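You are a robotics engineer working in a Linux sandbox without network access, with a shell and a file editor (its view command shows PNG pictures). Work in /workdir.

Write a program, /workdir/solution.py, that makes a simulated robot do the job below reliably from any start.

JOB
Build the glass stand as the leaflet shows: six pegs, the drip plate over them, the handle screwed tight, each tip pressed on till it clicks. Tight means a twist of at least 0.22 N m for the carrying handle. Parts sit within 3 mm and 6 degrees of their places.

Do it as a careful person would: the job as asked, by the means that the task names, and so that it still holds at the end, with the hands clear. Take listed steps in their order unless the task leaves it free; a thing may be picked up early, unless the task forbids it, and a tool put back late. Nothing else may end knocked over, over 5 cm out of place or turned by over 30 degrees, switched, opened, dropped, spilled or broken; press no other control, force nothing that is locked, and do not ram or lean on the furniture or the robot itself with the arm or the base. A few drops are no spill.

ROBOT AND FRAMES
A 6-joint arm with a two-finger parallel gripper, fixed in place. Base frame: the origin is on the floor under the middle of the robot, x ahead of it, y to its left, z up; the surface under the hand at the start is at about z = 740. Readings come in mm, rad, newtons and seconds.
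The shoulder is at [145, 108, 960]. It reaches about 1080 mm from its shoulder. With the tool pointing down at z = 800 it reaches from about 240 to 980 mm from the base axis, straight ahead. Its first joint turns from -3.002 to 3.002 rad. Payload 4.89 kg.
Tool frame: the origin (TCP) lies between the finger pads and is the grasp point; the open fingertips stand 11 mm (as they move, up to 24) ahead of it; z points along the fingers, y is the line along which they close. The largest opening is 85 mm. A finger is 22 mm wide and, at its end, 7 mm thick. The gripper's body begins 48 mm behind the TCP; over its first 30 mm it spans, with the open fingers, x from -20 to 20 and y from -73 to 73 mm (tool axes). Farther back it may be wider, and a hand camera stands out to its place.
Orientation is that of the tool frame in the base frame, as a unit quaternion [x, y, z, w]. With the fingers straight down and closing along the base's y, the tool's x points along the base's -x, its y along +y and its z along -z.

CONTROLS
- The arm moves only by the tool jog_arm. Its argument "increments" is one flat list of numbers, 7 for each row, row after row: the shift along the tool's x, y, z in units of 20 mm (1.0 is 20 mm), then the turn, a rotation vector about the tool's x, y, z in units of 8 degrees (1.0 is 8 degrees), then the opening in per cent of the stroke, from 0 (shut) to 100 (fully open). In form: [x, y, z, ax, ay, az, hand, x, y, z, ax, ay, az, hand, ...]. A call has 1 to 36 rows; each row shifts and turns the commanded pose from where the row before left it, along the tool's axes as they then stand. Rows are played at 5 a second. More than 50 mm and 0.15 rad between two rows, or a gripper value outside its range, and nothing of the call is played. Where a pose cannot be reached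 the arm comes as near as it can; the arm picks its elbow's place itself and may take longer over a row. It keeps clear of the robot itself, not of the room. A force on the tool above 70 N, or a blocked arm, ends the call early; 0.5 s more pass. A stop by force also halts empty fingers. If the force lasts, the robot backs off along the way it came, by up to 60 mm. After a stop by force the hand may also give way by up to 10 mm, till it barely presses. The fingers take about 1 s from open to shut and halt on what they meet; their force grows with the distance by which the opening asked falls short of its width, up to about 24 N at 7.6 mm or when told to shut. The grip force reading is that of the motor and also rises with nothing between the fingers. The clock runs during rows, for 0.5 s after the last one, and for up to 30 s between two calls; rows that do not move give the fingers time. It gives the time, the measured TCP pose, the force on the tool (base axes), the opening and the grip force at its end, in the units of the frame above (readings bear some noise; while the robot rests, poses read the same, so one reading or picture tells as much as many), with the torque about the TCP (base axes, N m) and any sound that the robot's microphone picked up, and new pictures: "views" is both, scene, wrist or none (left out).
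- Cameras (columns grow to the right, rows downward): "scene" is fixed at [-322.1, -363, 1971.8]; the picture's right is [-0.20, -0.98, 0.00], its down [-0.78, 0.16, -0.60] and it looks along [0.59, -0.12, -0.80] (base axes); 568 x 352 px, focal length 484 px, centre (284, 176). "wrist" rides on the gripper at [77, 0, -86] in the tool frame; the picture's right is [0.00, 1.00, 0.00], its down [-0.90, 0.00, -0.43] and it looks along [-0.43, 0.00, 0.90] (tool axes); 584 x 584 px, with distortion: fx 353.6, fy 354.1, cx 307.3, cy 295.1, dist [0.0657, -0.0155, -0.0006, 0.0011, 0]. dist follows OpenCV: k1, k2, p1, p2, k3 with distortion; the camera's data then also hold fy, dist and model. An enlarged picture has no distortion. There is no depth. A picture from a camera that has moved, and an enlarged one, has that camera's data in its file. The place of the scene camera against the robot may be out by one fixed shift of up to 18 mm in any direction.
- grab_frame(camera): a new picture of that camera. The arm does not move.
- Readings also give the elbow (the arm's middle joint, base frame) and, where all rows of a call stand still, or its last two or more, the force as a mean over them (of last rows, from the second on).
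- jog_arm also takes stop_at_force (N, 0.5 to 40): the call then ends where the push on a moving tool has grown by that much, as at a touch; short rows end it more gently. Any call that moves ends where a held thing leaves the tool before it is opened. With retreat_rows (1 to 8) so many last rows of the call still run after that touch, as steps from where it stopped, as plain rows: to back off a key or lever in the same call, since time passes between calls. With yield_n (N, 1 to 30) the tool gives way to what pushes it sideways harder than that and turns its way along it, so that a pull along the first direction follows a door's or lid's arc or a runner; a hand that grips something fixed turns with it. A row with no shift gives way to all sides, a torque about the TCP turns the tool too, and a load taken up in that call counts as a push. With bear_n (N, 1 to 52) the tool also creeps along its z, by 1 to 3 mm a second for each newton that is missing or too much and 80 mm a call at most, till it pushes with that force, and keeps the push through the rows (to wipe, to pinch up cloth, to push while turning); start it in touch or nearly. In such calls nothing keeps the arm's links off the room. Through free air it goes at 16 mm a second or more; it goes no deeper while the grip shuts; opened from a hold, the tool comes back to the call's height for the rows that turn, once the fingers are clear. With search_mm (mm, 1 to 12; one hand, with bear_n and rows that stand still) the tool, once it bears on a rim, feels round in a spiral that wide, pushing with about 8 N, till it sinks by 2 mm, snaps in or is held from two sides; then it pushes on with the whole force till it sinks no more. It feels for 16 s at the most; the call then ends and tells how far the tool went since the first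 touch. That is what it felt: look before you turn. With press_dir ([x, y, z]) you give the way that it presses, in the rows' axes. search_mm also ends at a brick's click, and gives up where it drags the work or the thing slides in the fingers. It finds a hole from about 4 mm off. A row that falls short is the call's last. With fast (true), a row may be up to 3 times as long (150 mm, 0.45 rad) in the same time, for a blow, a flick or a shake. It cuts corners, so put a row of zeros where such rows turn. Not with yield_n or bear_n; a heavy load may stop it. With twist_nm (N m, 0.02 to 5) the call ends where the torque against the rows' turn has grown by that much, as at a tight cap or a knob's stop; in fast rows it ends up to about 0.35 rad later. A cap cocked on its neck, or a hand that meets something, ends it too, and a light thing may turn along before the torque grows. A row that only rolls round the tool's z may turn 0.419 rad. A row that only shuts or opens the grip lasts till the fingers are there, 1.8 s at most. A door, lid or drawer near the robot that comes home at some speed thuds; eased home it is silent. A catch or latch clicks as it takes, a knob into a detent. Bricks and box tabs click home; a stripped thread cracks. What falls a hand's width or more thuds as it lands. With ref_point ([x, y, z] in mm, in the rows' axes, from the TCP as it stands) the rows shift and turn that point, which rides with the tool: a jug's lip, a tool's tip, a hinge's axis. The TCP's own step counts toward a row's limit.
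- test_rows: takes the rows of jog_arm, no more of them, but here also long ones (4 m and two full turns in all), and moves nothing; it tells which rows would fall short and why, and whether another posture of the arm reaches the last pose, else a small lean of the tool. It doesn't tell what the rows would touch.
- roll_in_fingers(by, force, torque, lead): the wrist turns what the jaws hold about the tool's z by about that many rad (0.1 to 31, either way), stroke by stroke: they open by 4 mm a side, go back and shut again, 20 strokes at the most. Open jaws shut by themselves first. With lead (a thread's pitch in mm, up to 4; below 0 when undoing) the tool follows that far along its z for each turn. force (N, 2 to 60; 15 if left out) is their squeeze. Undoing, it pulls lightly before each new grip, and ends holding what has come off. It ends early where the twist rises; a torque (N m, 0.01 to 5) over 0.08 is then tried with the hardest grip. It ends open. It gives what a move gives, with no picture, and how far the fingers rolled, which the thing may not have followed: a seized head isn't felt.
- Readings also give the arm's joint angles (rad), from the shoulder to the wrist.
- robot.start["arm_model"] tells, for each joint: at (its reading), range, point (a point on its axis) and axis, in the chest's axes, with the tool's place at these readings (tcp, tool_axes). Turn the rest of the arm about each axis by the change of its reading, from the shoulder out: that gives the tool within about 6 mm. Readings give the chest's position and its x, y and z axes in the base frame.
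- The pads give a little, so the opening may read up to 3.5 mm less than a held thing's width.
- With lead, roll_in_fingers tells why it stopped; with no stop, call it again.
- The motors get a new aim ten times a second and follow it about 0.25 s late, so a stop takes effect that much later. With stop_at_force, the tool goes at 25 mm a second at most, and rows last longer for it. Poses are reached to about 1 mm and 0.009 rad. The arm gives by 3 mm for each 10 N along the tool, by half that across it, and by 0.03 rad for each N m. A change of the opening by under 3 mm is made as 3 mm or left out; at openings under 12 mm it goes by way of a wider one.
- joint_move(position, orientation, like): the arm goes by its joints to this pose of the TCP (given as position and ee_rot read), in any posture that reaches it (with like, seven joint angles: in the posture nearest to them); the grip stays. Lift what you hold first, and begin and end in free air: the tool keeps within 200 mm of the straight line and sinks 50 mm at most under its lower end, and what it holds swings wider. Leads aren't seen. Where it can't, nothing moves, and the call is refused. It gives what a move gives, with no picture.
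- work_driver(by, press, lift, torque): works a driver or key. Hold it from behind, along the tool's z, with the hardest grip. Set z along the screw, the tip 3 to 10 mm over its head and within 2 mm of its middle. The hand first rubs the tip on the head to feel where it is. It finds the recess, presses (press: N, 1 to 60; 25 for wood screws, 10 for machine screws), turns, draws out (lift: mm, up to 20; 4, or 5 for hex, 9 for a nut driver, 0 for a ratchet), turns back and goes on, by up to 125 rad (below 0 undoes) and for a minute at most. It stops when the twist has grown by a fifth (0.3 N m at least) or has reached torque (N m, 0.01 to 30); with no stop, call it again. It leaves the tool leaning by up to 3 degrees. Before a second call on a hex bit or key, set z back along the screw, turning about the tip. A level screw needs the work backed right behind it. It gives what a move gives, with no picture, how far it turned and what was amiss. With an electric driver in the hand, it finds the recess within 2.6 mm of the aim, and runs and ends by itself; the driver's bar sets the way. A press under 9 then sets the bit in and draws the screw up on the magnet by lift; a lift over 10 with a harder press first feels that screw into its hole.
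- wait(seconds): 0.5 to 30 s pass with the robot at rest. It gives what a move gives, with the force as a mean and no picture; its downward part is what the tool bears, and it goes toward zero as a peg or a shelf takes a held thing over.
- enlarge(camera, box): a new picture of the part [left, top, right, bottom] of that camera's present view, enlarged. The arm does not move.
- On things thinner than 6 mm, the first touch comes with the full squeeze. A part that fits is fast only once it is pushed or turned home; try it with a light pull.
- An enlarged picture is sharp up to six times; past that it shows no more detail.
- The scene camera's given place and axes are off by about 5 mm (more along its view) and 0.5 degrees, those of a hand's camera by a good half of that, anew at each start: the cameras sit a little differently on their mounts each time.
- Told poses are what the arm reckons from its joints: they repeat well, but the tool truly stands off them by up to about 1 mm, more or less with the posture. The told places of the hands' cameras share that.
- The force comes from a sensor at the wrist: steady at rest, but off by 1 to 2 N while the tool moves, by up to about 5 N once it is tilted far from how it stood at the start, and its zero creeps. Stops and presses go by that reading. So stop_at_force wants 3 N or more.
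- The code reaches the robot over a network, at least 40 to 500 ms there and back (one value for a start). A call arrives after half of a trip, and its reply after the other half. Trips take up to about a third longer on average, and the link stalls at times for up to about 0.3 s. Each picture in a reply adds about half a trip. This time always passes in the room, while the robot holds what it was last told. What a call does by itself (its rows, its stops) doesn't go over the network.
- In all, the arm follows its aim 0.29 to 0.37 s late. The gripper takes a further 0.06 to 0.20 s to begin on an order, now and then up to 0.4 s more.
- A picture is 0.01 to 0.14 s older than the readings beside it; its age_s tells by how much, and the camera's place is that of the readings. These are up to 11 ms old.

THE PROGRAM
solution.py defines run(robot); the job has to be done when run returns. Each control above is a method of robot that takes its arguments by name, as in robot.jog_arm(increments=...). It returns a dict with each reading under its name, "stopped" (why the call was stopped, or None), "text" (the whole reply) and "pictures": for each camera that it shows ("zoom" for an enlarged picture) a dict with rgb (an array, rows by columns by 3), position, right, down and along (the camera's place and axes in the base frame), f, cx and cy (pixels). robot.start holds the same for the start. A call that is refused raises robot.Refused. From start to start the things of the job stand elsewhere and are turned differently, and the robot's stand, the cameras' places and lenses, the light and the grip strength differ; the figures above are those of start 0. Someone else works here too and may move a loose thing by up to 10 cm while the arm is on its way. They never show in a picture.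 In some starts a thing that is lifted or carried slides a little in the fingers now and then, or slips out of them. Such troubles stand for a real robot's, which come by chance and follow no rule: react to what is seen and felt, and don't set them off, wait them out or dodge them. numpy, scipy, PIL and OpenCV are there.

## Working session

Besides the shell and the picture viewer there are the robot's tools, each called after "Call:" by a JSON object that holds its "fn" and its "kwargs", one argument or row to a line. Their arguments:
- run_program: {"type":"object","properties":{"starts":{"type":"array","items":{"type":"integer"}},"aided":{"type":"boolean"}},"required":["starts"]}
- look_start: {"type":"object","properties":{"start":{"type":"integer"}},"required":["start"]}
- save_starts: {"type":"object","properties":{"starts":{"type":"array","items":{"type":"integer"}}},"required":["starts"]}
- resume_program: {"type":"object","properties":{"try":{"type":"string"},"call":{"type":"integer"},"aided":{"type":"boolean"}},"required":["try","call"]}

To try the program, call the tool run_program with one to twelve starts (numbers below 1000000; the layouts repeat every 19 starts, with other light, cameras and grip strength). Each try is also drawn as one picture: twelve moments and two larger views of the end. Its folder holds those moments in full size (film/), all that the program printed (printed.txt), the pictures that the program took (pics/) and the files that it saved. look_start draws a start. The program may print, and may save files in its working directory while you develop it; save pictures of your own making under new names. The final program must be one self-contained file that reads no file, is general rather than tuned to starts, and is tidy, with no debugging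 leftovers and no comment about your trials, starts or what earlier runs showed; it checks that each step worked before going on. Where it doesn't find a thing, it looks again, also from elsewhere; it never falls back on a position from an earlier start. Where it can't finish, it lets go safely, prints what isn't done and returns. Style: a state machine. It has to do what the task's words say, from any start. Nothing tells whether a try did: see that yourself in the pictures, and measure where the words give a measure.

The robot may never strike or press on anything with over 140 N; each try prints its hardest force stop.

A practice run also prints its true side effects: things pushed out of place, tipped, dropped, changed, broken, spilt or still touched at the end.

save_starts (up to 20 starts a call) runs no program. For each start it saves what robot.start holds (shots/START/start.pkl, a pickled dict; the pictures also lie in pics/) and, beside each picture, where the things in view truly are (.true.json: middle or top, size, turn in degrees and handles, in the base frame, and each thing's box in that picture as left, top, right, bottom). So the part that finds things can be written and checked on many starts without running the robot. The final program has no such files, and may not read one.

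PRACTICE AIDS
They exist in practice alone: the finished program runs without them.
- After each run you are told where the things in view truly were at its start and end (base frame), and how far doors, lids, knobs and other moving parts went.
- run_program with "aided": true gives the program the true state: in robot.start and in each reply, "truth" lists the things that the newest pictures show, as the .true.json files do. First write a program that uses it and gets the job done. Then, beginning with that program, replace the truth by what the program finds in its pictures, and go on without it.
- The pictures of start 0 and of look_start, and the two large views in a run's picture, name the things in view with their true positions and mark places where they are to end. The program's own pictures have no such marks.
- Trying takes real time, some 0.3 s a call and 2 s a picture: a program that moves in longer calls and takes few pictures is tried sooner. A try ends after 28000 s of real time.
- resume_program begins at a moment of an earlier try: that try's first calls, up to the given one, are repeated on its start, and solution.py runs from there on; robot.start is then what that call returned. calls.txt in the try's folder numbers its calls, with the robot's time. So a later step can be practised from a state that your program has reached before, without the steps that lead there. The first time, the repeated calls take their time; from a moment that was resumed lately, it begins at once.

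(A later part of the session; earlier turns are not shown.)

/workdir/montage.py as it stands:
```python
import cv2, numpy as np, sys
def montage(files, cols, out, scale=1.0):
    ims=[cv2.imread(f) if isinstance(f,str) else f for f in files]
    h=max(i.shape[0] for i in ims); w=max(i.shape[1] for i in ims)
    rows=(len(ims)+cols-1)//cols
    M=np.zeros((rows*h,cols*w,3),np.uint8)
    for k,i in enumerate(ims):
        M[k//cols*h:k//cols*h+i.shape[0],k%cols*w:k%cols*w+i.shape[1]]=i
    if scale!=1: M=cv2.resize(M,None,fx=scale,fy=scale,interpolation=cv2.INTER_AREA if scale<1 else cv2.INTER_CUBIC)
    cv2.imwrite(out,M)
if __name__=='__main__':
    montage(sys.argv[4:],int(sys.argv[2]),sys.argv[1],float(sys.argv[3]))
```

View /workdir/m1.png

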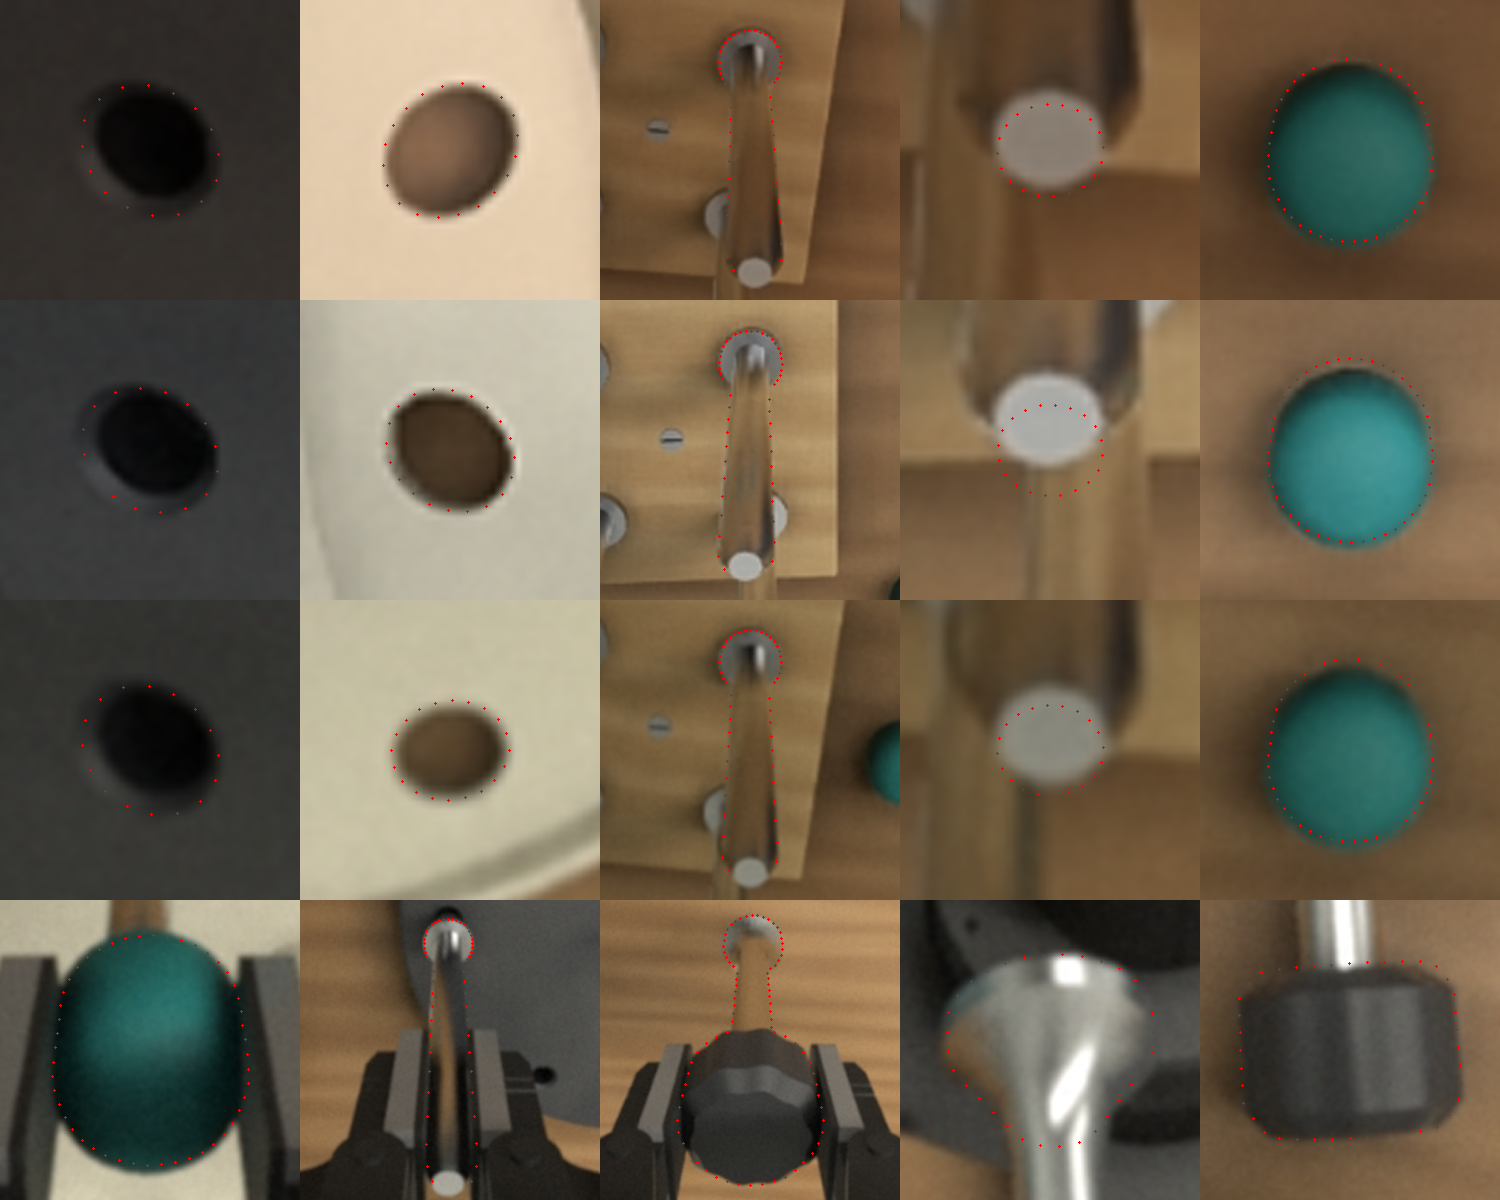

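```bash
cd /workdir && ls && cat src/a_head.py && cat src/b_view.py
```

```text
dev.py
lib0.py
lib1.py
m1.png
m2.png
montage.py
pics
runs
shots
solution.py
src
start0
t1.py
vis0.py
"""Builds the glass stand: six pegs, the drip plate, the handle, six tips.

Lengths are in mm, angles in rad, and places in the robot's base frame.
"""
import math
from dataclasses import dataclass

import cv2
import numpy as np
from scipy import ndimage
from scipy.optimize import least_squares
from scipy.spatial.transform import Rotation

UP = np.array([0.0, 0.0, 1.0])
NOMINAL_TABLE = 740.0

# The kit.
BASE_RADIUS, BASE_HEIGHT, HOLE_CIRCLE, STUD_HEIGHT = 110.0, 22.0, 90.0, 62.0
PEG_LENGTH, PEG_FOOT, PEG_SPIGOT, PEG_RADIUS = 137.0, 5.0, 17.0, 5.0
PEG_TOP = PEG_FOOT + PEG_LENGTH
PLATE_RADIUS, PLATE_HEIGHT, PLATE_SEAT, HUB_RADIUS = 108.0, 24.0, 26.0, 18.0
HANDLE_LENGTH, KNOB_MIDDLE, KNOB_RADIUS, SHAFT_RADIUS = 151.0, 138.0, 18.0, 7.0
HANDLE_SEAT = PLATE_SEAT + PLATE_HEIGHT
TIP_RADIUS, TIP_HEIGHT, TIP_SEAT = 12.5, 21.0, 127.5


# ---------------------------------------------------------------- geometry

def heading(angle):
    return np.array([math.cos(angle), math.sin(angle), 0.0])


def bearing(vector):
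    return math.atan2(vector[1], vector[0])


def wrap(angle, period=2 * math.pi):
    return (angle + period / 2) % period - period / 2


def at_height(point, z):
    return np.array([point[0], point[1], z], float)


def apart(a, b):
    """The horizontal distance between two places."""
    return math.hypot(a[0] - b[0], a[1] - b[1])


def unit(vector):
    return np.asarray(vector, float) / np.linalg.norm(vector)


def turn(vector):
    return Rotation.from_rotvec(np.array(vector, float)).as_matrix()


def turn_of(matrix):
    return Rotation.from_matrix(matrix).as_rotvec()


@dataclass
class Pose:
    """A frame: its origin p and its axes, the columns of R."""
    p: np.ndarray
    R: np.ndarray

    @staticmethod
    def upright(point, yaw=0.0):
        return Pose(np.array(point, float), turn(UP * yaw))

    @staticmethod
    def along(point, axis):
        """A frame whose z is the given axis and whose y is level."""
        z = unit(axis)
        y = np.cross(UP, z)
        y = unit(y) if np.linalg.norm(y) > 1e-6 else np.array([0.0, 1.0, 0.0])
        return Pose(np.array(point, float), np.column_stack([np.cross(y, z), y, z]))

    @property
    def axis(self):
        return self.R[:, 2]

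    @property
    def lean(self):
        return math.acos(np.clip(self.R[2, 2], -1, 1))

    def at(self, height):
        return self.p + self.axis * height

    def apply(self, points):
        return np.asarray(points, float) @ self.R.T + self.p

    def inverse(self):
        return Pose(-self.p @ self.R, self.R.T)

    def __matmul__(self, other):
        return Pose(self.apply(other.p), self.R @ other.R)

    def nudged(self, change, pivot=(0, 0, 0)):
        """Shifted by change[:3] and turned about a pivot by change[3:], in its own axes."""
        spin = turn(change[3:])
        return self @ Pose(change[:3] + pivot - spin @ pivot, spin)


def ring(radius, height, centre=(0, 0), count=36):
    angles = np.linspace(0, 2 * math.pi, count, endpoint=False)
    return np.column_stack([centre[0] + radius * np.cos(angles),
                            centre[1] + radius * np.sin(angles), np.full(count, float(height))])


def lathe(*profile):
    """The points of a round body from its (radius, height) profile."""
    return np.vstack([ring(radius, height) for radius, height in profile])


HOLES = ring(HOLE_CIRCLE, 0, count=6)


# ---------------------------------------------------------------- pictures

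class View:
    """A picture with its camera, and maps of what its pixels look like."""

    def __init__(self, picture, mount=None, hidden=()):
        axes = np.array([picture["right"], picture["down"], picture["along"]], float).T
        u, _, vt = np.linalg.svd(axes)
        self.told = Pose(np.array(picture["position"], float), u @ vt)
        self.remount(np.zeros(6) if mount is None else mount)
        self.focal = np.array([picture["f"], picture.get("fy", picture["f"])], float)
        self.centre = np.array([picture["cx"], picture["cy"]], float) - 0.5
        self.dist = np.array(picture.get("dist", np.zeros(5)), float)

        rgb = cv2.GaussianBlur(np.asarray(picture["rgb"], np.float32), (0, 0), 0.7) + 6
        red, green, blue = np.moveaxis(rgb, 2, 0)
        self.free = np.ones(red.shape, np.uint8)
        for body in hidden:
            self.hide(body)
        warm, cool, light = np.log(red / blue), np.log(green / red), rgb.mean(2)
        wood = (warm > 0.4) & (cool > -0.55) & (light > 45) & (self.free > 0)
        if wood.sum() < 2000:
            wood = (warm >= np.percentile(warm, 99))
        light = light / np.median(light[wood])
        pale = np.median(warm[wood]) - warm
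        cool = cool - np.median(cool[wood])
        foreign = np.clip((pale - 0.22) / 0.25, 0, 1)
        teal = np.clip((cool - 0.62) / 0.3, 0, 1)
        self.maps = {
            "light": light,
            "pale": pale * np.minimum(light, 1),
            "green": (green - red) / np.median(red[wood] - green[wood] + 8),
            "foreign": foreign,
            "teal": teal,
            "dark": foreign * (1 - teal) * np.clip((1.0 - light) / 0.2, 0, 1),
            "white": foreign * np.clip((light - 1.15) / 0.2, 0, 1),
            "grey": foreign * (1 - teal),
        }

    def remount(self, mount):
        self.camera = self.told.nudged(mount)

    def hide(self, body):
        """Marks the pixels that a convex body covers as unusable."""
        local = self.camera.inverse().apply(body)
        local[:, 2] = np.maximum(local[:, 2], 5)
        pixels = local[:, :2] / local[:, 2:] * self.focal + self.centre
        cv2.fillConvexPoly(self.free, cv2.convexHull(np.rint(pixels).astype(np.int32)), 0)

    def project(self, points):
        local = (np.asarray(points, float) - self.camera.p) @ self.camera.R
        depth = np.maximum(local[..., 2], 1e-3)
        x, y = local[..., 0] / depth, local[..., 1] / depth
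        k1, k2, p1, p2, k3 = self.dist
        r2 = np.minimum(x * x + y * y, 2.0)
        gain = 1 + r2 * (k1 + r2 * (k2 + r2 * k3))
        return np.stack([x * gain + 2 * p1 * x * y + p2 * (r2 + 2 * x * x),
                         y * gain + p1 * (r2 + 2 * y * y) + 2 * p2 * x * y], -1) * self.focal + self.centre

    def read(self, name, pixels):
        """A map's values at these pixels, and which of them can be seen."""
        where = [np.clip(pixels[..., 1], -9, 9999), np.clip(pixels[..., 0], -9, 9999)]
        return (ndimage.map_coordinates(self.maps[name], where, order=1, mode="nearest"),
                ndimage.map_coordinates(self.free, where, order=0, mode="constant") > 0)

    def sample(self, name, points):
        return self.read(name, self.project(points))


def share(views, name, points):
    """The mean of a map over those of the points that are seen, or nan if few are."""
    values, seen = (np.concatenate(part) for part in zip(*(view.sample(name, points) for view in views)))
    return float(values[seen].mean()) if seen.sum() >= 0.3 * len(points) else math.nan


@dataclass
class Piece:
    """A convex piece of a part, and the map that falls (+1), rises (-1) or just changes (0) at its outline."""
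    points: np.ndarray
    feature: str
    sense: int
    count: int = 32


def outline(view, pose, pieces):
    """For each piece, points on its visible outline (in the part's frame) and their outward directions."""
    hulls = []
    for piece in pieces:
        pixels = view.project(pose.apply(piece.points)).astype(np.float32)
        order = cv2.convexHull(pixels, returnPoints=False).ravel()
        hulls.append((pixels[order], piece.points[order]))
    for piece, (pixels, points) in zip(pieces, hulls):
        if len(pixels) < 3:
            continue
        sides = np.roll(pixels, -1, 0) - pixels
        lengths = np.linalg.norm(sides, axis=1) + 1e-9
        ends = np.cumsum(lengths)
        stops = (np.arange(piece.count) + 0.5) * ends[-1] / piece.count
        side = np.searchsorted(ends, stops)
        part = (1 - (ends[side] - stops) / lengths[side])[:, None]
        local = points[side] * (1 - part) + np.roll(points, -1, 0)[side] * part
        normals = sides[side, ::-1] * [1, -1] / lengths[side, None]
        spots = view.project(pose.apply(local))
        bare = np.ones(piece.count, bool)
        for other, _ in hulls:
            if other is not pixels and len(other) >= 3 and not encloses(other, pixels):
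                bare &= [cv2.pointPolygonTest(other, tuple(spot), True) < -1.5 for spot in spots]
        yield piece, local[bare], spots[bare], normals[bare]


def encloses(outer, inner):
    return all(cv2.pointPolygonTest(outer, (float(u), float(v)), False) > 0 for u, v in inner[::3])


def find_edges(view, piece, spots, normals, span):
    """Along each normal: the offset of the best edge within span pixels, its strength, and whether it is seen."""
    offsets = np.arange(-span - 1.5, span + 1.51, 0.5)
    pixels = spots[:, None] + offsets[None, :, None] * normals[:, None]
    slope = 0
    for name in piece.feature.split("+"):
        values, seen = view.read(name, pixels)
        fall = (values[:, :-4] - values[:, 4:]) / 2
        slope = slope + (fall * piece.sense if piece.sense else np.abs(fall))
    offsets = offsets[2:-2]
    best = 1 + np.argmax((slope * np.exp(-0.5 * (offsets / (1.2 * span)) ** 2))[:, 1:-1], axis=1)
    before, peak, after = (slope[np.arange(len(best)), best + k] for k in (-1, 0, 1))
    shift = 0.25 * (before - after) / np.minimum(before - 2 * peak + after, -1e-6)
    return offsets[best] + np.clip(shift, -0.5, 0.5), peak, seen.all(axis=1)


def fit_part(views, pieces, guess, doubt, pivot=(0, 0, 0), spans=(8, 5, 3, 2)):
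    """Lays a part's outline on the edges in the views.

    doubt says how far the guess may be off along and about each of its own axes.
    Returns the pose and the share of the outline in view that lies on edges.
    """
    doubt, pivot = np.array(doubt, float), np.array(pivot, float)
    loose = doubt > 0

    def posed(x):
        change = np.zeros(6)
        change[loose] = x * doubt[loose]
        return guess.nudged(change, pivot)

    def misses(x, edges):
        pose = posed(x)
        return np.concatenate([((view.project(pose.apply(local)) - marks) * normals).sum(1)
                               for view, local, marks, normals, _ in edges])

    x = np.zeros(loose.sum())
    for span in spans:
        edges = []
        for view in views:
            found = []
            for piece, local, spots, normals in outline(view, posed(x), pieces):
                offset, strength, seen = find_edges(view, piece, spots, normals, span)
                found.append([a[seen] for a in (local, spots + offset[:, None] * normals, normals, strength)])
            if found:
                edges.append((view, *(np.concatenate(column) for column in zip(*found))))
        if sum(len(edge[1]) for edge in edges) < 12:
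            return guess, 0.0
        weight = np.clip(np.concatenate([edge[4] for edge in edges]) / 0.06, 0, 1)
        scale = max(0.6, span / 4)

        def cost(x):
            miss = misses(x, edges) / scale
            return np.concatenate([weight * miss / (1 + miss ** 2) ** 0.4, x])

        x = least_squares(cost, x, max_nfev=15).x
    return posed(x), float(np.mean((np.abs(misses(x, edges)) < 1.2) & (weight > 0.4)))


BASE_SHAPE = [Piece(ring(BASE_RADIUS, BASE_HEIGHT - 1, count=120), "pale", 1, 120)] + [
    Piece(ring(6.4, BASE_HEIGHT, hole), "light", -1, 16) for hole in HOLES]
PLATE_SHAPE = [Piece(ring(6.2, 3, hole), "light", -1, 20) for hole in HOLES] + [
    Piece(ring(4.5, PLATE_HEIGHT), "light", -1, 16)]
COLLAR = lathe((9, PEG_SPIGOT), (9, PEG_SPIGOT + 4))
PEG_SHAFT = lathe((PEG_RADIUS, PEG_SPIGOT + 4), (PEG_RADIUS, PEG_LENGTH - 8), (2.8, PEG_LENGTH))
PEG_SHAPE = [Piece(COLLAR, "pale+light", 0, 36), Piece(PEG_SHAFT, "pale+light", 0, 36),
             Piece(ring(2.8, PEG_LENGTH), "pale+light", 0, 20)]
KNOB = lathe((15, 125), (KNOB_RADIUS, 129), (KNOB_RADIUS, 146), (14.5, HANDLE_LENGTH))
HANDLE_SHAPE = [Piece(lathe((16, 0), (16, 4), (SHAFT_RADIUS, 16)), "pale+light", 0, 32),
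                Piece(lathe((SHAFT_RADIUS, 16), (SHAFT_RADIUS, 125)), "pale+light", 0, 48),
                Piece(KNOB, "pale+light", 0, 40)]
TIP_BODY = lathe((11.5, 0), (TIP_RADIUS, 1), (TIP_RADIUS, 15), (11.3, 18.5), (8, TIP_HEIGHT))
TIP_SHAPE = [Piece(TIP_BODY, "teal", 1, 48)]
```

```bash
cd /workdir && cat dev.py && cat t1.py && cat lib1.py && cat solution.py | tail -80 && nproc && free -g
```

```text
import sys,glob,pickle,json,math,os,time
import numpy as np, cv2
from montage import montage
np.set_printoptions(suppress=True,precision=2,linewidth=200)
for f in sorted(glob.glob('/workdir/src/[a-y]_*.py')): exec(compile(open(f).read(),f,'exec'))
RUNS=sorted(glob.glob('/workdir/runs/01[01]_start*'))
def raw(d,n): return pickle.load(open(f'{d}/{n}.pkl','rb'))
def lv(d,n,mount=None,w=85):
    r=raw(d,n); tool=Pose(r['p'],r['R'])
    hid=[tool.apply(b) for b in hand_cover(w)] if 'hand_cover' in globals() and 'dist' in r['pic'] else []
    v=View(r['pic'],mount,hid); v.rgb=r['pic']['rgb']; v.tool=tool; v.truth=r['truth']; return v
def th(v,name): return [t for t in v.truth if t['name']==name]
def draw(v,pose,pieces,size=300,pad=12,free=False):
    pts=np.vstack([s for _,_,s,_ in outline(v,pose,pieces)]); lo=pts.min(0)-pad; hi=pts.max(0)+pad; c=(lo+hi)/2; h=(hi-lo).max()/2; k=size/(2*h)
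    M=np.array([[k,0,size/2-k*c[0]],[0,k,size/2-k*c[1]]])
    src=v.rgb[...,::-1].copy()
    if free: src[v.free==0,2]=160
    im=cv2.warpAffine(src,M,(size,size),flags=cv2.INTER_CUBIC)
    for p in pts: cv2.circle(im,tuple(np.rint((p-c)*k+size/2).astype(int)),1,(0,0,255),-1)
    return im
from dev import *
ims=[]
U=Pose.upright
for d in RUNS[:3]:
    v=lv(d,'cal1'); t=th(v,'glass stand base')[0]
    p,q=fit_part([v],BASE_SHAPE,U(at_height(t['centre'],740),math.radians(t['yaw'])),[5,5,5,.02,.02,.05]); print('base',p.p,q); ims.append(draw(v,p,BASE_SHAPE[1:2]))
    v=lv(d,'plate'); t=th(v,'drip plate')[0]
    p,q=fit_part([v],PLATE_SHAPE,U(at_height(t['centre'],740),math.radians(t['yaw'])),[5,5,5,.02,.02,.05]); print('plate',p.p,q); ims.append(draw(v,p,PLATE_SHAPE[1:2]))
    v=lv(d,'peg0'); t=th(v,'chrome peg')[0]
    p,q=fit_part([v],PEG_SHAPE,U(at_height(t['centre'],745)),[3,3,2,.005,.005,0]); print('peg',p.p,q); ims.append(draw(v,p,PEG_SHAPE)); ims.append(draw(v,p,PEG_SHAPE[2:]))
    v=lv(d,'tip'); t=min(th(v,'peg tip'),key=lambda t:np.linalg.norm(t['centre'][:2]))
    p,q=fit_part([v],TIP_SHAPE,U(at_height(t['centre'],740)),[3,3,2,0,0,0]); print('tip',p.p,q); ims.append(draw(v,p,TIP_SHAPE))
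v=lv('runs/009_start2','tover1'); g=v.tool@Pose(np.array([0,0,27.]),np.diag([1,-1,-1.]))
p,q=fit_part([v],TIP_SHAPE,g,[3,3,2,0,0,0]); print((v.tool.inverse()@p).p,q); ims.append(draw(v,p,TIP_SHAPE))
v=lv('runs/005_start2','over0'); g=v.tool@Pose(np.array([0,0,123.]),np.diag([1,-1,-1.]))
p,q=fit_part([v],PEG_SHAPE,g,[3,3,2,.01,.01,0]); print((v.tool.inverse()@p).p,q); ims.append(draw(v,p,PEG_SHAPE))
v=lv('runs/007_start2','hheld2'); g=v.tool@Pose(np.array([0,0,145.]),np.diag([1,-1,-1.]))
p,q=fit_part([v],HANDLE_SHAPE,g,[3,3,2,.01,.01,0]); print((v.tool.inverse()@p).p,q); ims.append(draw(v,p,HANDLE_SHAPE))
v=lv('runs/007_start2','hpre'); a=-heading(math.radians(156))*.995+UP*.1; g=Pose.along(np.array([457,-274,752.])-a*75,a)
p,q=fit_part([v],HANDLE_SHAPE,g,[3,3,3,.1,.1,0],pivot=(0,0,75),spans=(12,8,5,3,2)); print(p.at(75.5),p.lean,q); ims.append(draw(v,p,HANDLE_SHAPE[:1]));ims.append(draw(v,p,HANDLE_SHAPE[2:]))
montage(ims,5,'m1.png')
import numpy as np, cv2, math, time, pickle, os
from scipy.spatial.transform import Rotation as Rot
np.set_printoptions(suppress=True,precision=2,linewidth=200)
def ori(yaw,tilt=0.0):
    c,s=math.cos(yaw),math.sin(yaw)
    return np.array([[-c,-s,0],[-s,c,0],[0,0,-1.0]])@Rot.from_rotvec([0,tilt,0]).as_matrix()
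class Arm:
    def __init__(s,robot):
        s.r=robot; s.take(robot.start); s.sync(); s.g=min(100,robot.start['grip_width']/0.85)
        if robot.start['gripper_force']>5: s.g=0
    def take(s,o):
        s.o=o; s.p=np.array(o['position'],float); s.R=Rot.from_quat(o['ee_rot']).as_matrix(); return o
    def sync(s):
        s.cp=s.p.copy(); s.cR=s.R.copy(); j1=s.o['joint angles'][0]
        y=math.atan2(-s.R[0,1],s.R[1,1]); s.yaw=j1+(y-j1+math.pi)%(2*math.pi)-math.pi
        M=ori(s.yaw).T@s.R; s.tilt=math.atan2(M[0,2],M[2,2])
    def rows(s,p=None,yaw=None,tilt=None,g=None,step=40,ang=0.14):
        p=s.cp if p is None else np.asarray(p,float); yaw=s.yaw if yaw is None else yaw; tilt=s.tilt if tilt is None else tilt
        if g is not None: s.g=g
        n=max(1,int(math.ceil(max(np.linalg.norm(p-s.cp)/step,math.hypot(yaw-s.yaw,tilt-s.tilt)/ang))))
        out=[]; p0=s.cp
        for i in range(1,n+1):
            t=i/n; pi=p0+(p-p0)*t; Ri=ori(s.yaw+(yaw-s.yaw)*t,s.tilt+(tilt-s.tilt)*t)
            out.append(list(s.cR.T@(pi-s.cp)/20)+list(Rot.from_matrix(s.cR.T@Ri).as_rotvec()/math.radians(8))+[s.g])
            s.cp=pi; s.cR=Ri
        s.yaw=yaw; s.tilt=tilt
        return out
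    def still(s,n=1,g=None):
        if g is not None: s.g=g
        return [[0]*6+[s.g]]*n
    def jog(s,rows,tag=None,**k):
        for i in range(0,len(rows),36):
            o=s.take(s.r.jog_arm(increments=[float(x) for r in rows[i:i+36] for x in r],**k))
            if o['stopped']: break
        err=s.p-s.cp; rerr=Rot.from_matrix(s.R@s.cR.T).as_rotvec()*1000
        if tag or o['stopped']: s.rep(tag,f'err {err} {rerr}')
        if o['stopped'] or 'bear_n' in k or 'yield_n' in k or np.linalg.norm(err)>1.5 or np.linalg.norm(rerr)>12: s.sync()
        return o
    def rep(s,tag,extra=''):
        o=s.o
        skip=('clock','position','ee_rot','contact_force','wrist_torque','grip_width','gripper_force','joint angles','elbow','chest','joints allow')
        print(f"[{o['clock']}] {tag}: p {s.p} F {o['contact_force']} T {o['wrist_torque']} w {o['grip_width']} gf {o['gripper_force']} {extra} |",' ; '.join(l for l in o['text'].split('\n') if not l.startswith(skip)))
    def go(s,p=None,yaw=None,tilt=None,g=None,step=40,ang=0.14,hold=0,tag=None,**k):
        return s.jog(s.rows(p,yaw,tilt,g,step,ang)+s.still(hold),tag=tag,**k)
    def snap(s,name,cam='wrist',box=None):
        o=s.r.grab_frame(camera=cam) if box is None else s.r.enlarge(camera=cam,box=box)
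        pic=o['pictures']['zoom' if box is not None else cam]
        pickle.dump(dict(pic=pic,p=s.p,R=s.R,truth=o.get('truth')),open(name+'.pkl','wb'))
        cv2.imwrite(name+'.png',pic['rgb'][...,::-1]); return o
    def zoom(s,name,P,half=50):
        sc=s.r.grab_frame(camera='scene')['pictures']['scene'] if not hasattr(s,'sc') else s.sc
        s.sc=sc
        d=np.asarray(P,float)-sc['position']; z=d@sc['along']
        u,v=sc['cx']+sc['f']*(d@sc['right'])/z,sc['cy']+sc['f']*(d@sc['down'])/z
        return s.snap(name,'scene',[int(max(0,u-half*1.6)),int(max(0,v-half)),int(min(567,u+half*1.6)),int(min(351,v+half))])
def things(o,name): return [t for t in o['truth'] if t['name']==name]
import numpy as np, cv2, math, time, pickle, os
from scipy.spatial.transform import Rotation as Rot
np.set_printoptions(suppress=True,precision=2,linewidth=200)
def ori(yaw,tilt=0.0):
    c,s=math.cos(yaw),math.sin(yaw)
    return np.array([[-c,-s,0],[-s,c,0],[0,0,-1.0]])@Rot.from_rotvec([0,tilt,0]).as_matrix()
class Arm:
    def __init__(s,robot):
        s.r=robot; s.take(robot.start); s.sync(); s.g=min(100,robot.start['grip_width']/0.85)
        if robot.start['gripper_force']>5: s.g=0
    def take(s,o):
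        s.o=o; s.p=np.array(o['position'],float); s.R=Rot.from_quat(o['ee_rot']).as_matrix(); return o
    def sync(s):
        s.cp=s.p.copy(); s.cR=s.R.copy(); j1=s.o['joint angles'][0]
        y=math.atan2(-s.R[0,1],s.R[1,1]); s.yaw=j1+(y-j1+math.pi)%(2*math.pi)-math.pi
        M=ori(s.yaw).T@s.R; s.tilt=math.atan2(M[0,2],M[2,2])
    def rows(s,p=None,yaw=None,tilt=None,g=None,step=40,ang=0.14):
        p=s.cp if p is None else np.asarray(p,float); yaw=s.yaw if yaw is None else yaw; tilt=s.tilt if tilt is None else tilt
        if g is not None: s.g=g
        n=max(1,int(math.ceil(max(np.linalg.norm(p-s.cp)/step,math.hypot(yaw-s.yaw,tilt-s.tilt)/ang))))
        out=[]; p0=s.cp
        for i in range(1,n+1):
            t=i/n; pi=p0+(p-p0)*t; Ri=ori(s.yaw+(yaw-s.yaw)*t,s.tilt+(tilt-s.tilt)*t)
            out.append(list(s.cR.T@(pi-s.cp)/20)+list(Rot.from_matrix(s.cR.T@Ri).as_rotvec()/math.radians(8))+[s.g])
            s.cp=pi; s.cR=Ri
        s.yaw=yaw; s.tilt=tilt
        return out
    def still(s,n=1,g=None):
        if g is not None: s.g=g
        return [[0]*6+[s.g]]*n
    def jog(s,rows,tag=None,**k):
        for i in range(0,len(rows),36):
            o=s.take(s.r.jog_arm(increments=[float(x) for r in rows[i:i+36] for x in r],**k))
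            if o['stopped']: break
        err=s.p-s.cp; rerr=Rot.from_matrix(s.R@s.cR.T).as_rotvec()*1000
        if tag or o['stopped']: s.rep(tag,f'err {err} {rerr}')
        if o['stopped'] or 'bear_n' in k or 'yield_n' in k or np.linalg.norm(err)>1.5 or np.linalg.norm(rerr)>12: s.sync()
        return o
    def rep(s,tag,extra=''):
        o=s.o
        skip=('clock','position','ee_rot','contact_force','wrist_torque','grip_width','gripper_force','joint angles','elbow','chest','joints allow')
        print(f"[{o['clock']}] {tag}: p {s.p} F {o['contact_force']} T {o['wrist_torque']} w {o['grip_width']} gf {o['gripper_force']} {extra} |",' ; '.join(l for l in o['text'].split('\n') if not l.startswith(skip)))
    def go(s,p=None,yaw=None,tilt=None,g=None,step=40,ang=0.14,hold=0,tag=None,**k):
        return s.jog(s.rows(p,yaw,tilt,g,step,ang)+s.still(hold),tag=tag,**k)
    def snap(s,name,cam='wrist',box=None):
        o=s.r.grab_frame(camera=cam) if box is None else s.r.enlarge(camera=cam,box=box)
        pic=o['pictures']['zoom' if box is not None else cam]
        pickle.dump(dict(pic=pic,p=s.p,R=s.R,truth=o.get('truth')),open(name+'.pkl','wb'))
        cv2.imwrite(name+'.png',pic['rgb'][...,::-1]); return o
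    def zoom(s,name,P,half=50):
        sc=s.r.grab_frame(camera='scene')['pictures']['scene'] if not hasattr(s,'sc') else s.sc
        s.sc=sc
        d=np.asarray(P,float)-sc['position']; z=d@sc['along']
        u,v=sc['cx']+sc['f']*(d@sc['right'])/z,sc['cy']+sc['f']*(d@sc['down'])/z
        return s.snap(name,'scene',[int(max(0,u-half*1.6)),int(max(0,v-half)),int(min(567,u+half*1.6)),int(min(351,v+half))])
def things(o,name): return [t for t in o['truth'] if t['name']==name]
def run(robot):
    a=Arm(robot)
    Z=lambda z:np.array([0,0,z])
    U=lambda t:np.array([math.cos(t),math.sin(t),0])
    pickle.dump(robot.start,open('start.pkl','wb'))
    xy=lambda t:np.array(t['centre'])*[1,1,0]
    pegs=[xy(t) for t in things(robot.start,'chrome peg')]
    B=pegs[0]+[131,159,0]; az=math.atan2(B[1],B[0])
    a.go(a.cp*[1,1,0]+Z(1100),step=48)
    for k,d in enumerate([0.75,0.35,-0.05,-0.45]):
        a.go(630*U(az+d)+Z(1100),az+d+math.pi/2,0,step=48,hold=1); o=a.snap(f'sur{k}')
    def view(name,P,yaw,z,back=0):
        a.jog(a.rows(a.cp*[1,1,0]+Z(max(a.cp[2],z,930)),step=48)+a.rows(P+U(yaw)*back+Z(max(z,930)),yaw,step=48)+a.rows(P+U(yaw)*back+Z(z),step=48)+a.still(1)); return a.snap(name)
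    H=np.mean(pegs,0)
    view('hold0',H,az+math.pi/2,980,40); view('hold1',H,az,980,40)
    view('peg0',pegs[0],az,925,0)
    for k,(d,z,b) in enumerate([(-1.6,930,0),(0,900,0),(0,1000,70),(1.6,930,0)]): o=view(f'cal{k}',B,az+d,z,b)
    P=xy(things(o,'drip plate')[0]); o=view('plate',P,math.atan2(P[1],P[0]),900)
    t=things(o,'carrying handle')[0]; P=xy(t); z=900 if t['tilt']>45 else 1000
    view('han0',P,az,z); o=view('han1',P,az+1.5,z)
    P=xy(min(things(o,'peg tip'),key=lambda t:np.linalg.norm(xy(t)[:2]))); view('tip',P,az,920)
2
               total        used        free      shared  buff/cache   available
Mem:               3           0           3           0           0           3
Swap:              0           0           0
```

```bash
cd /workdir && ls runs runs/010_start95 && python3 montage.py m1.png 4 0.7 runs/010_start95/sur{0,1,2,3}.png runs/010_start97/sur{0,1,2,3}.png runs/011_start108/sur{0,1,2,3}.png && cat shots/0/pics/*scene.true.json | head -c 2500
```

```text
runs:
002_start1
003_start2
004_start2
005_start2
006_start2
007_start2
008_start2
009_start2
010_start100
010_start101
010_start102
010_start103
010_start104
010_start95
010_start96
010_start97
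010_start98
010_start99
011_start107
011_start108
011_start109
011_start113

runs/010_start95:
cal0.pkl
cal0.png
cal1.pkl
cal1.png
cal2.pkl
cal2.png
cal3.pkl
cal3.png
calls.txt
film
film.png
han0.pkl
han0.png
han1.pkl
han1.png
hold0.pkl
hold0.png
hold1.pkl
hold1.png
peg0.pkl
peg0.png
pics
plate.pkl
plate.png
printed.txt
solution.py
start.pkl
sur0.pkl
sur0.png
sur1.pkl
sur1.png
sur2.pkl
sur2.png
sur3.pkl
sur3.png
tip.pkl
tip.png
{"time_s": 0.0, "things": [{"name": "chrome peg", "centre": [363.0, -624.0, 813.0], "size": [18.0, 18.0, 137.0], "yaw": -135.0, "tilt": 0, "foot_top_z": [745.0, 882.0], "box": [325, 204, 333, 230]}, {"name": "chrome peg", "centre": [328.0, -660.0, 813.0], "size": [18.0, 18.0, 137.0], "yaw": -135.0, "tilt": 0, "foot_top_z": [745.0, 882.0], "box": [340, 212, 349, 239]}, {"name": "chrome peg", "centre": [292.0, -695.0, 813.0], "size": [18.0, 18.0, 137.0], "yaw": -135.0, "tilt": 0, "foot_top_z": [745.0, 882.0], "box": [356, 221, 366, 247]}, {"name": "chrome peg", "centre": [398.0, -660.0, 813.0], "size": [18.0, 18.0, 137.0], "yaw": -135.0, "tilt": 0, "foot_top_z": [745.0, 882.0], "box": [334, 191, 342, 218]}, {"name": "chrome peg", "centre": [363.0, -695.0, 813.0], "size": [18.0, 18.0, 137.0], "yaw": -135.0, "tilt": 0, "foot_top_z": [745.0, 882.0], "box": [349, 199, 358, 226]}, {"name": "chrome peg", "centre": [328.0, -730.0, 813.0], "size": [18.0, 18.0, 137.0], "yaw": -135.0, "tilt": 0, "foot_top_z": [745.0, 882.0], "box": [364, 208, 375, 234]}, {"name": "drip plate", "centre": [831.0, -278.0, 752.0], "size": [216.0, 216.0, 24.0], "yaw": -35.0, "tilt": 0, "foot_top_z": [740.0, 764.0], "box": [161, 110, 225, 159]}, {"name": "carrying handle", "centre": [649.0, -358.0, 758.0], "size": [36.0, 36.0, 151.0], "yaw": -30.0, "tilt": 90, "foot_top_z": [739.0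, 776.0], "box": [209, 147, 237, 189]}, {"name": "peg tip", "centre": [273.0, -464.0, 750.0], "size": [25.0, 25.0, 21.0], "yaw": -64.0, "tilt": 0, "foot_top_z": [740.0, 761.0], "box": [276, 263, 285, 274]}, {"name": "peg tip", "centre": [247.0, -573.0, 750.0], "size": [25.0, 25.0, 21.0], "yaw": 100.0, "tilt": 0, "foot_top_z": [740.0, 761.0], "box": [316, 264, 326, 275]}, {"name": "peg tip", "centre": [373.0, -560.0, 750.0], "size": [25.0, 25.0, 21.0], "yaw": 111.0, "tilt": 0, "foot_top_z": [740.0, 761.0], "box": [301, 227, 310, 237]}, {"name": "peg tip", "centre": [393.0, -345.0, 750.0], "size": [25.0, 25.0, 21.0], "yaw": -33.0, "tilt": 0, "foot_top_z": [740.0, 761.0], "box": [227, 234, 236, 244]}, {"name": "peg tip", "centre": [316.0, -806.0, 750.0], "size": [25.0, 25.0, 21.0], "yaw": -97.0, "tilt": 0, "foot_top_z": [740.0, 761.0], "box": [388, 227, 397, 237]}, {"name": "peg tip", "centre": [213.0, -474.0, 750.0], "size": [25.0, 25.0, 21.0], "yaw": -151.0, "tilt": 0, "foot_top_z": [740.0, 761.0], "box": [284, 282, 293, 293]}, {"name": "glass stand base", "centre": [494.0, -465.0, 771.0], "size": [220.0, 220.0, 62.
```

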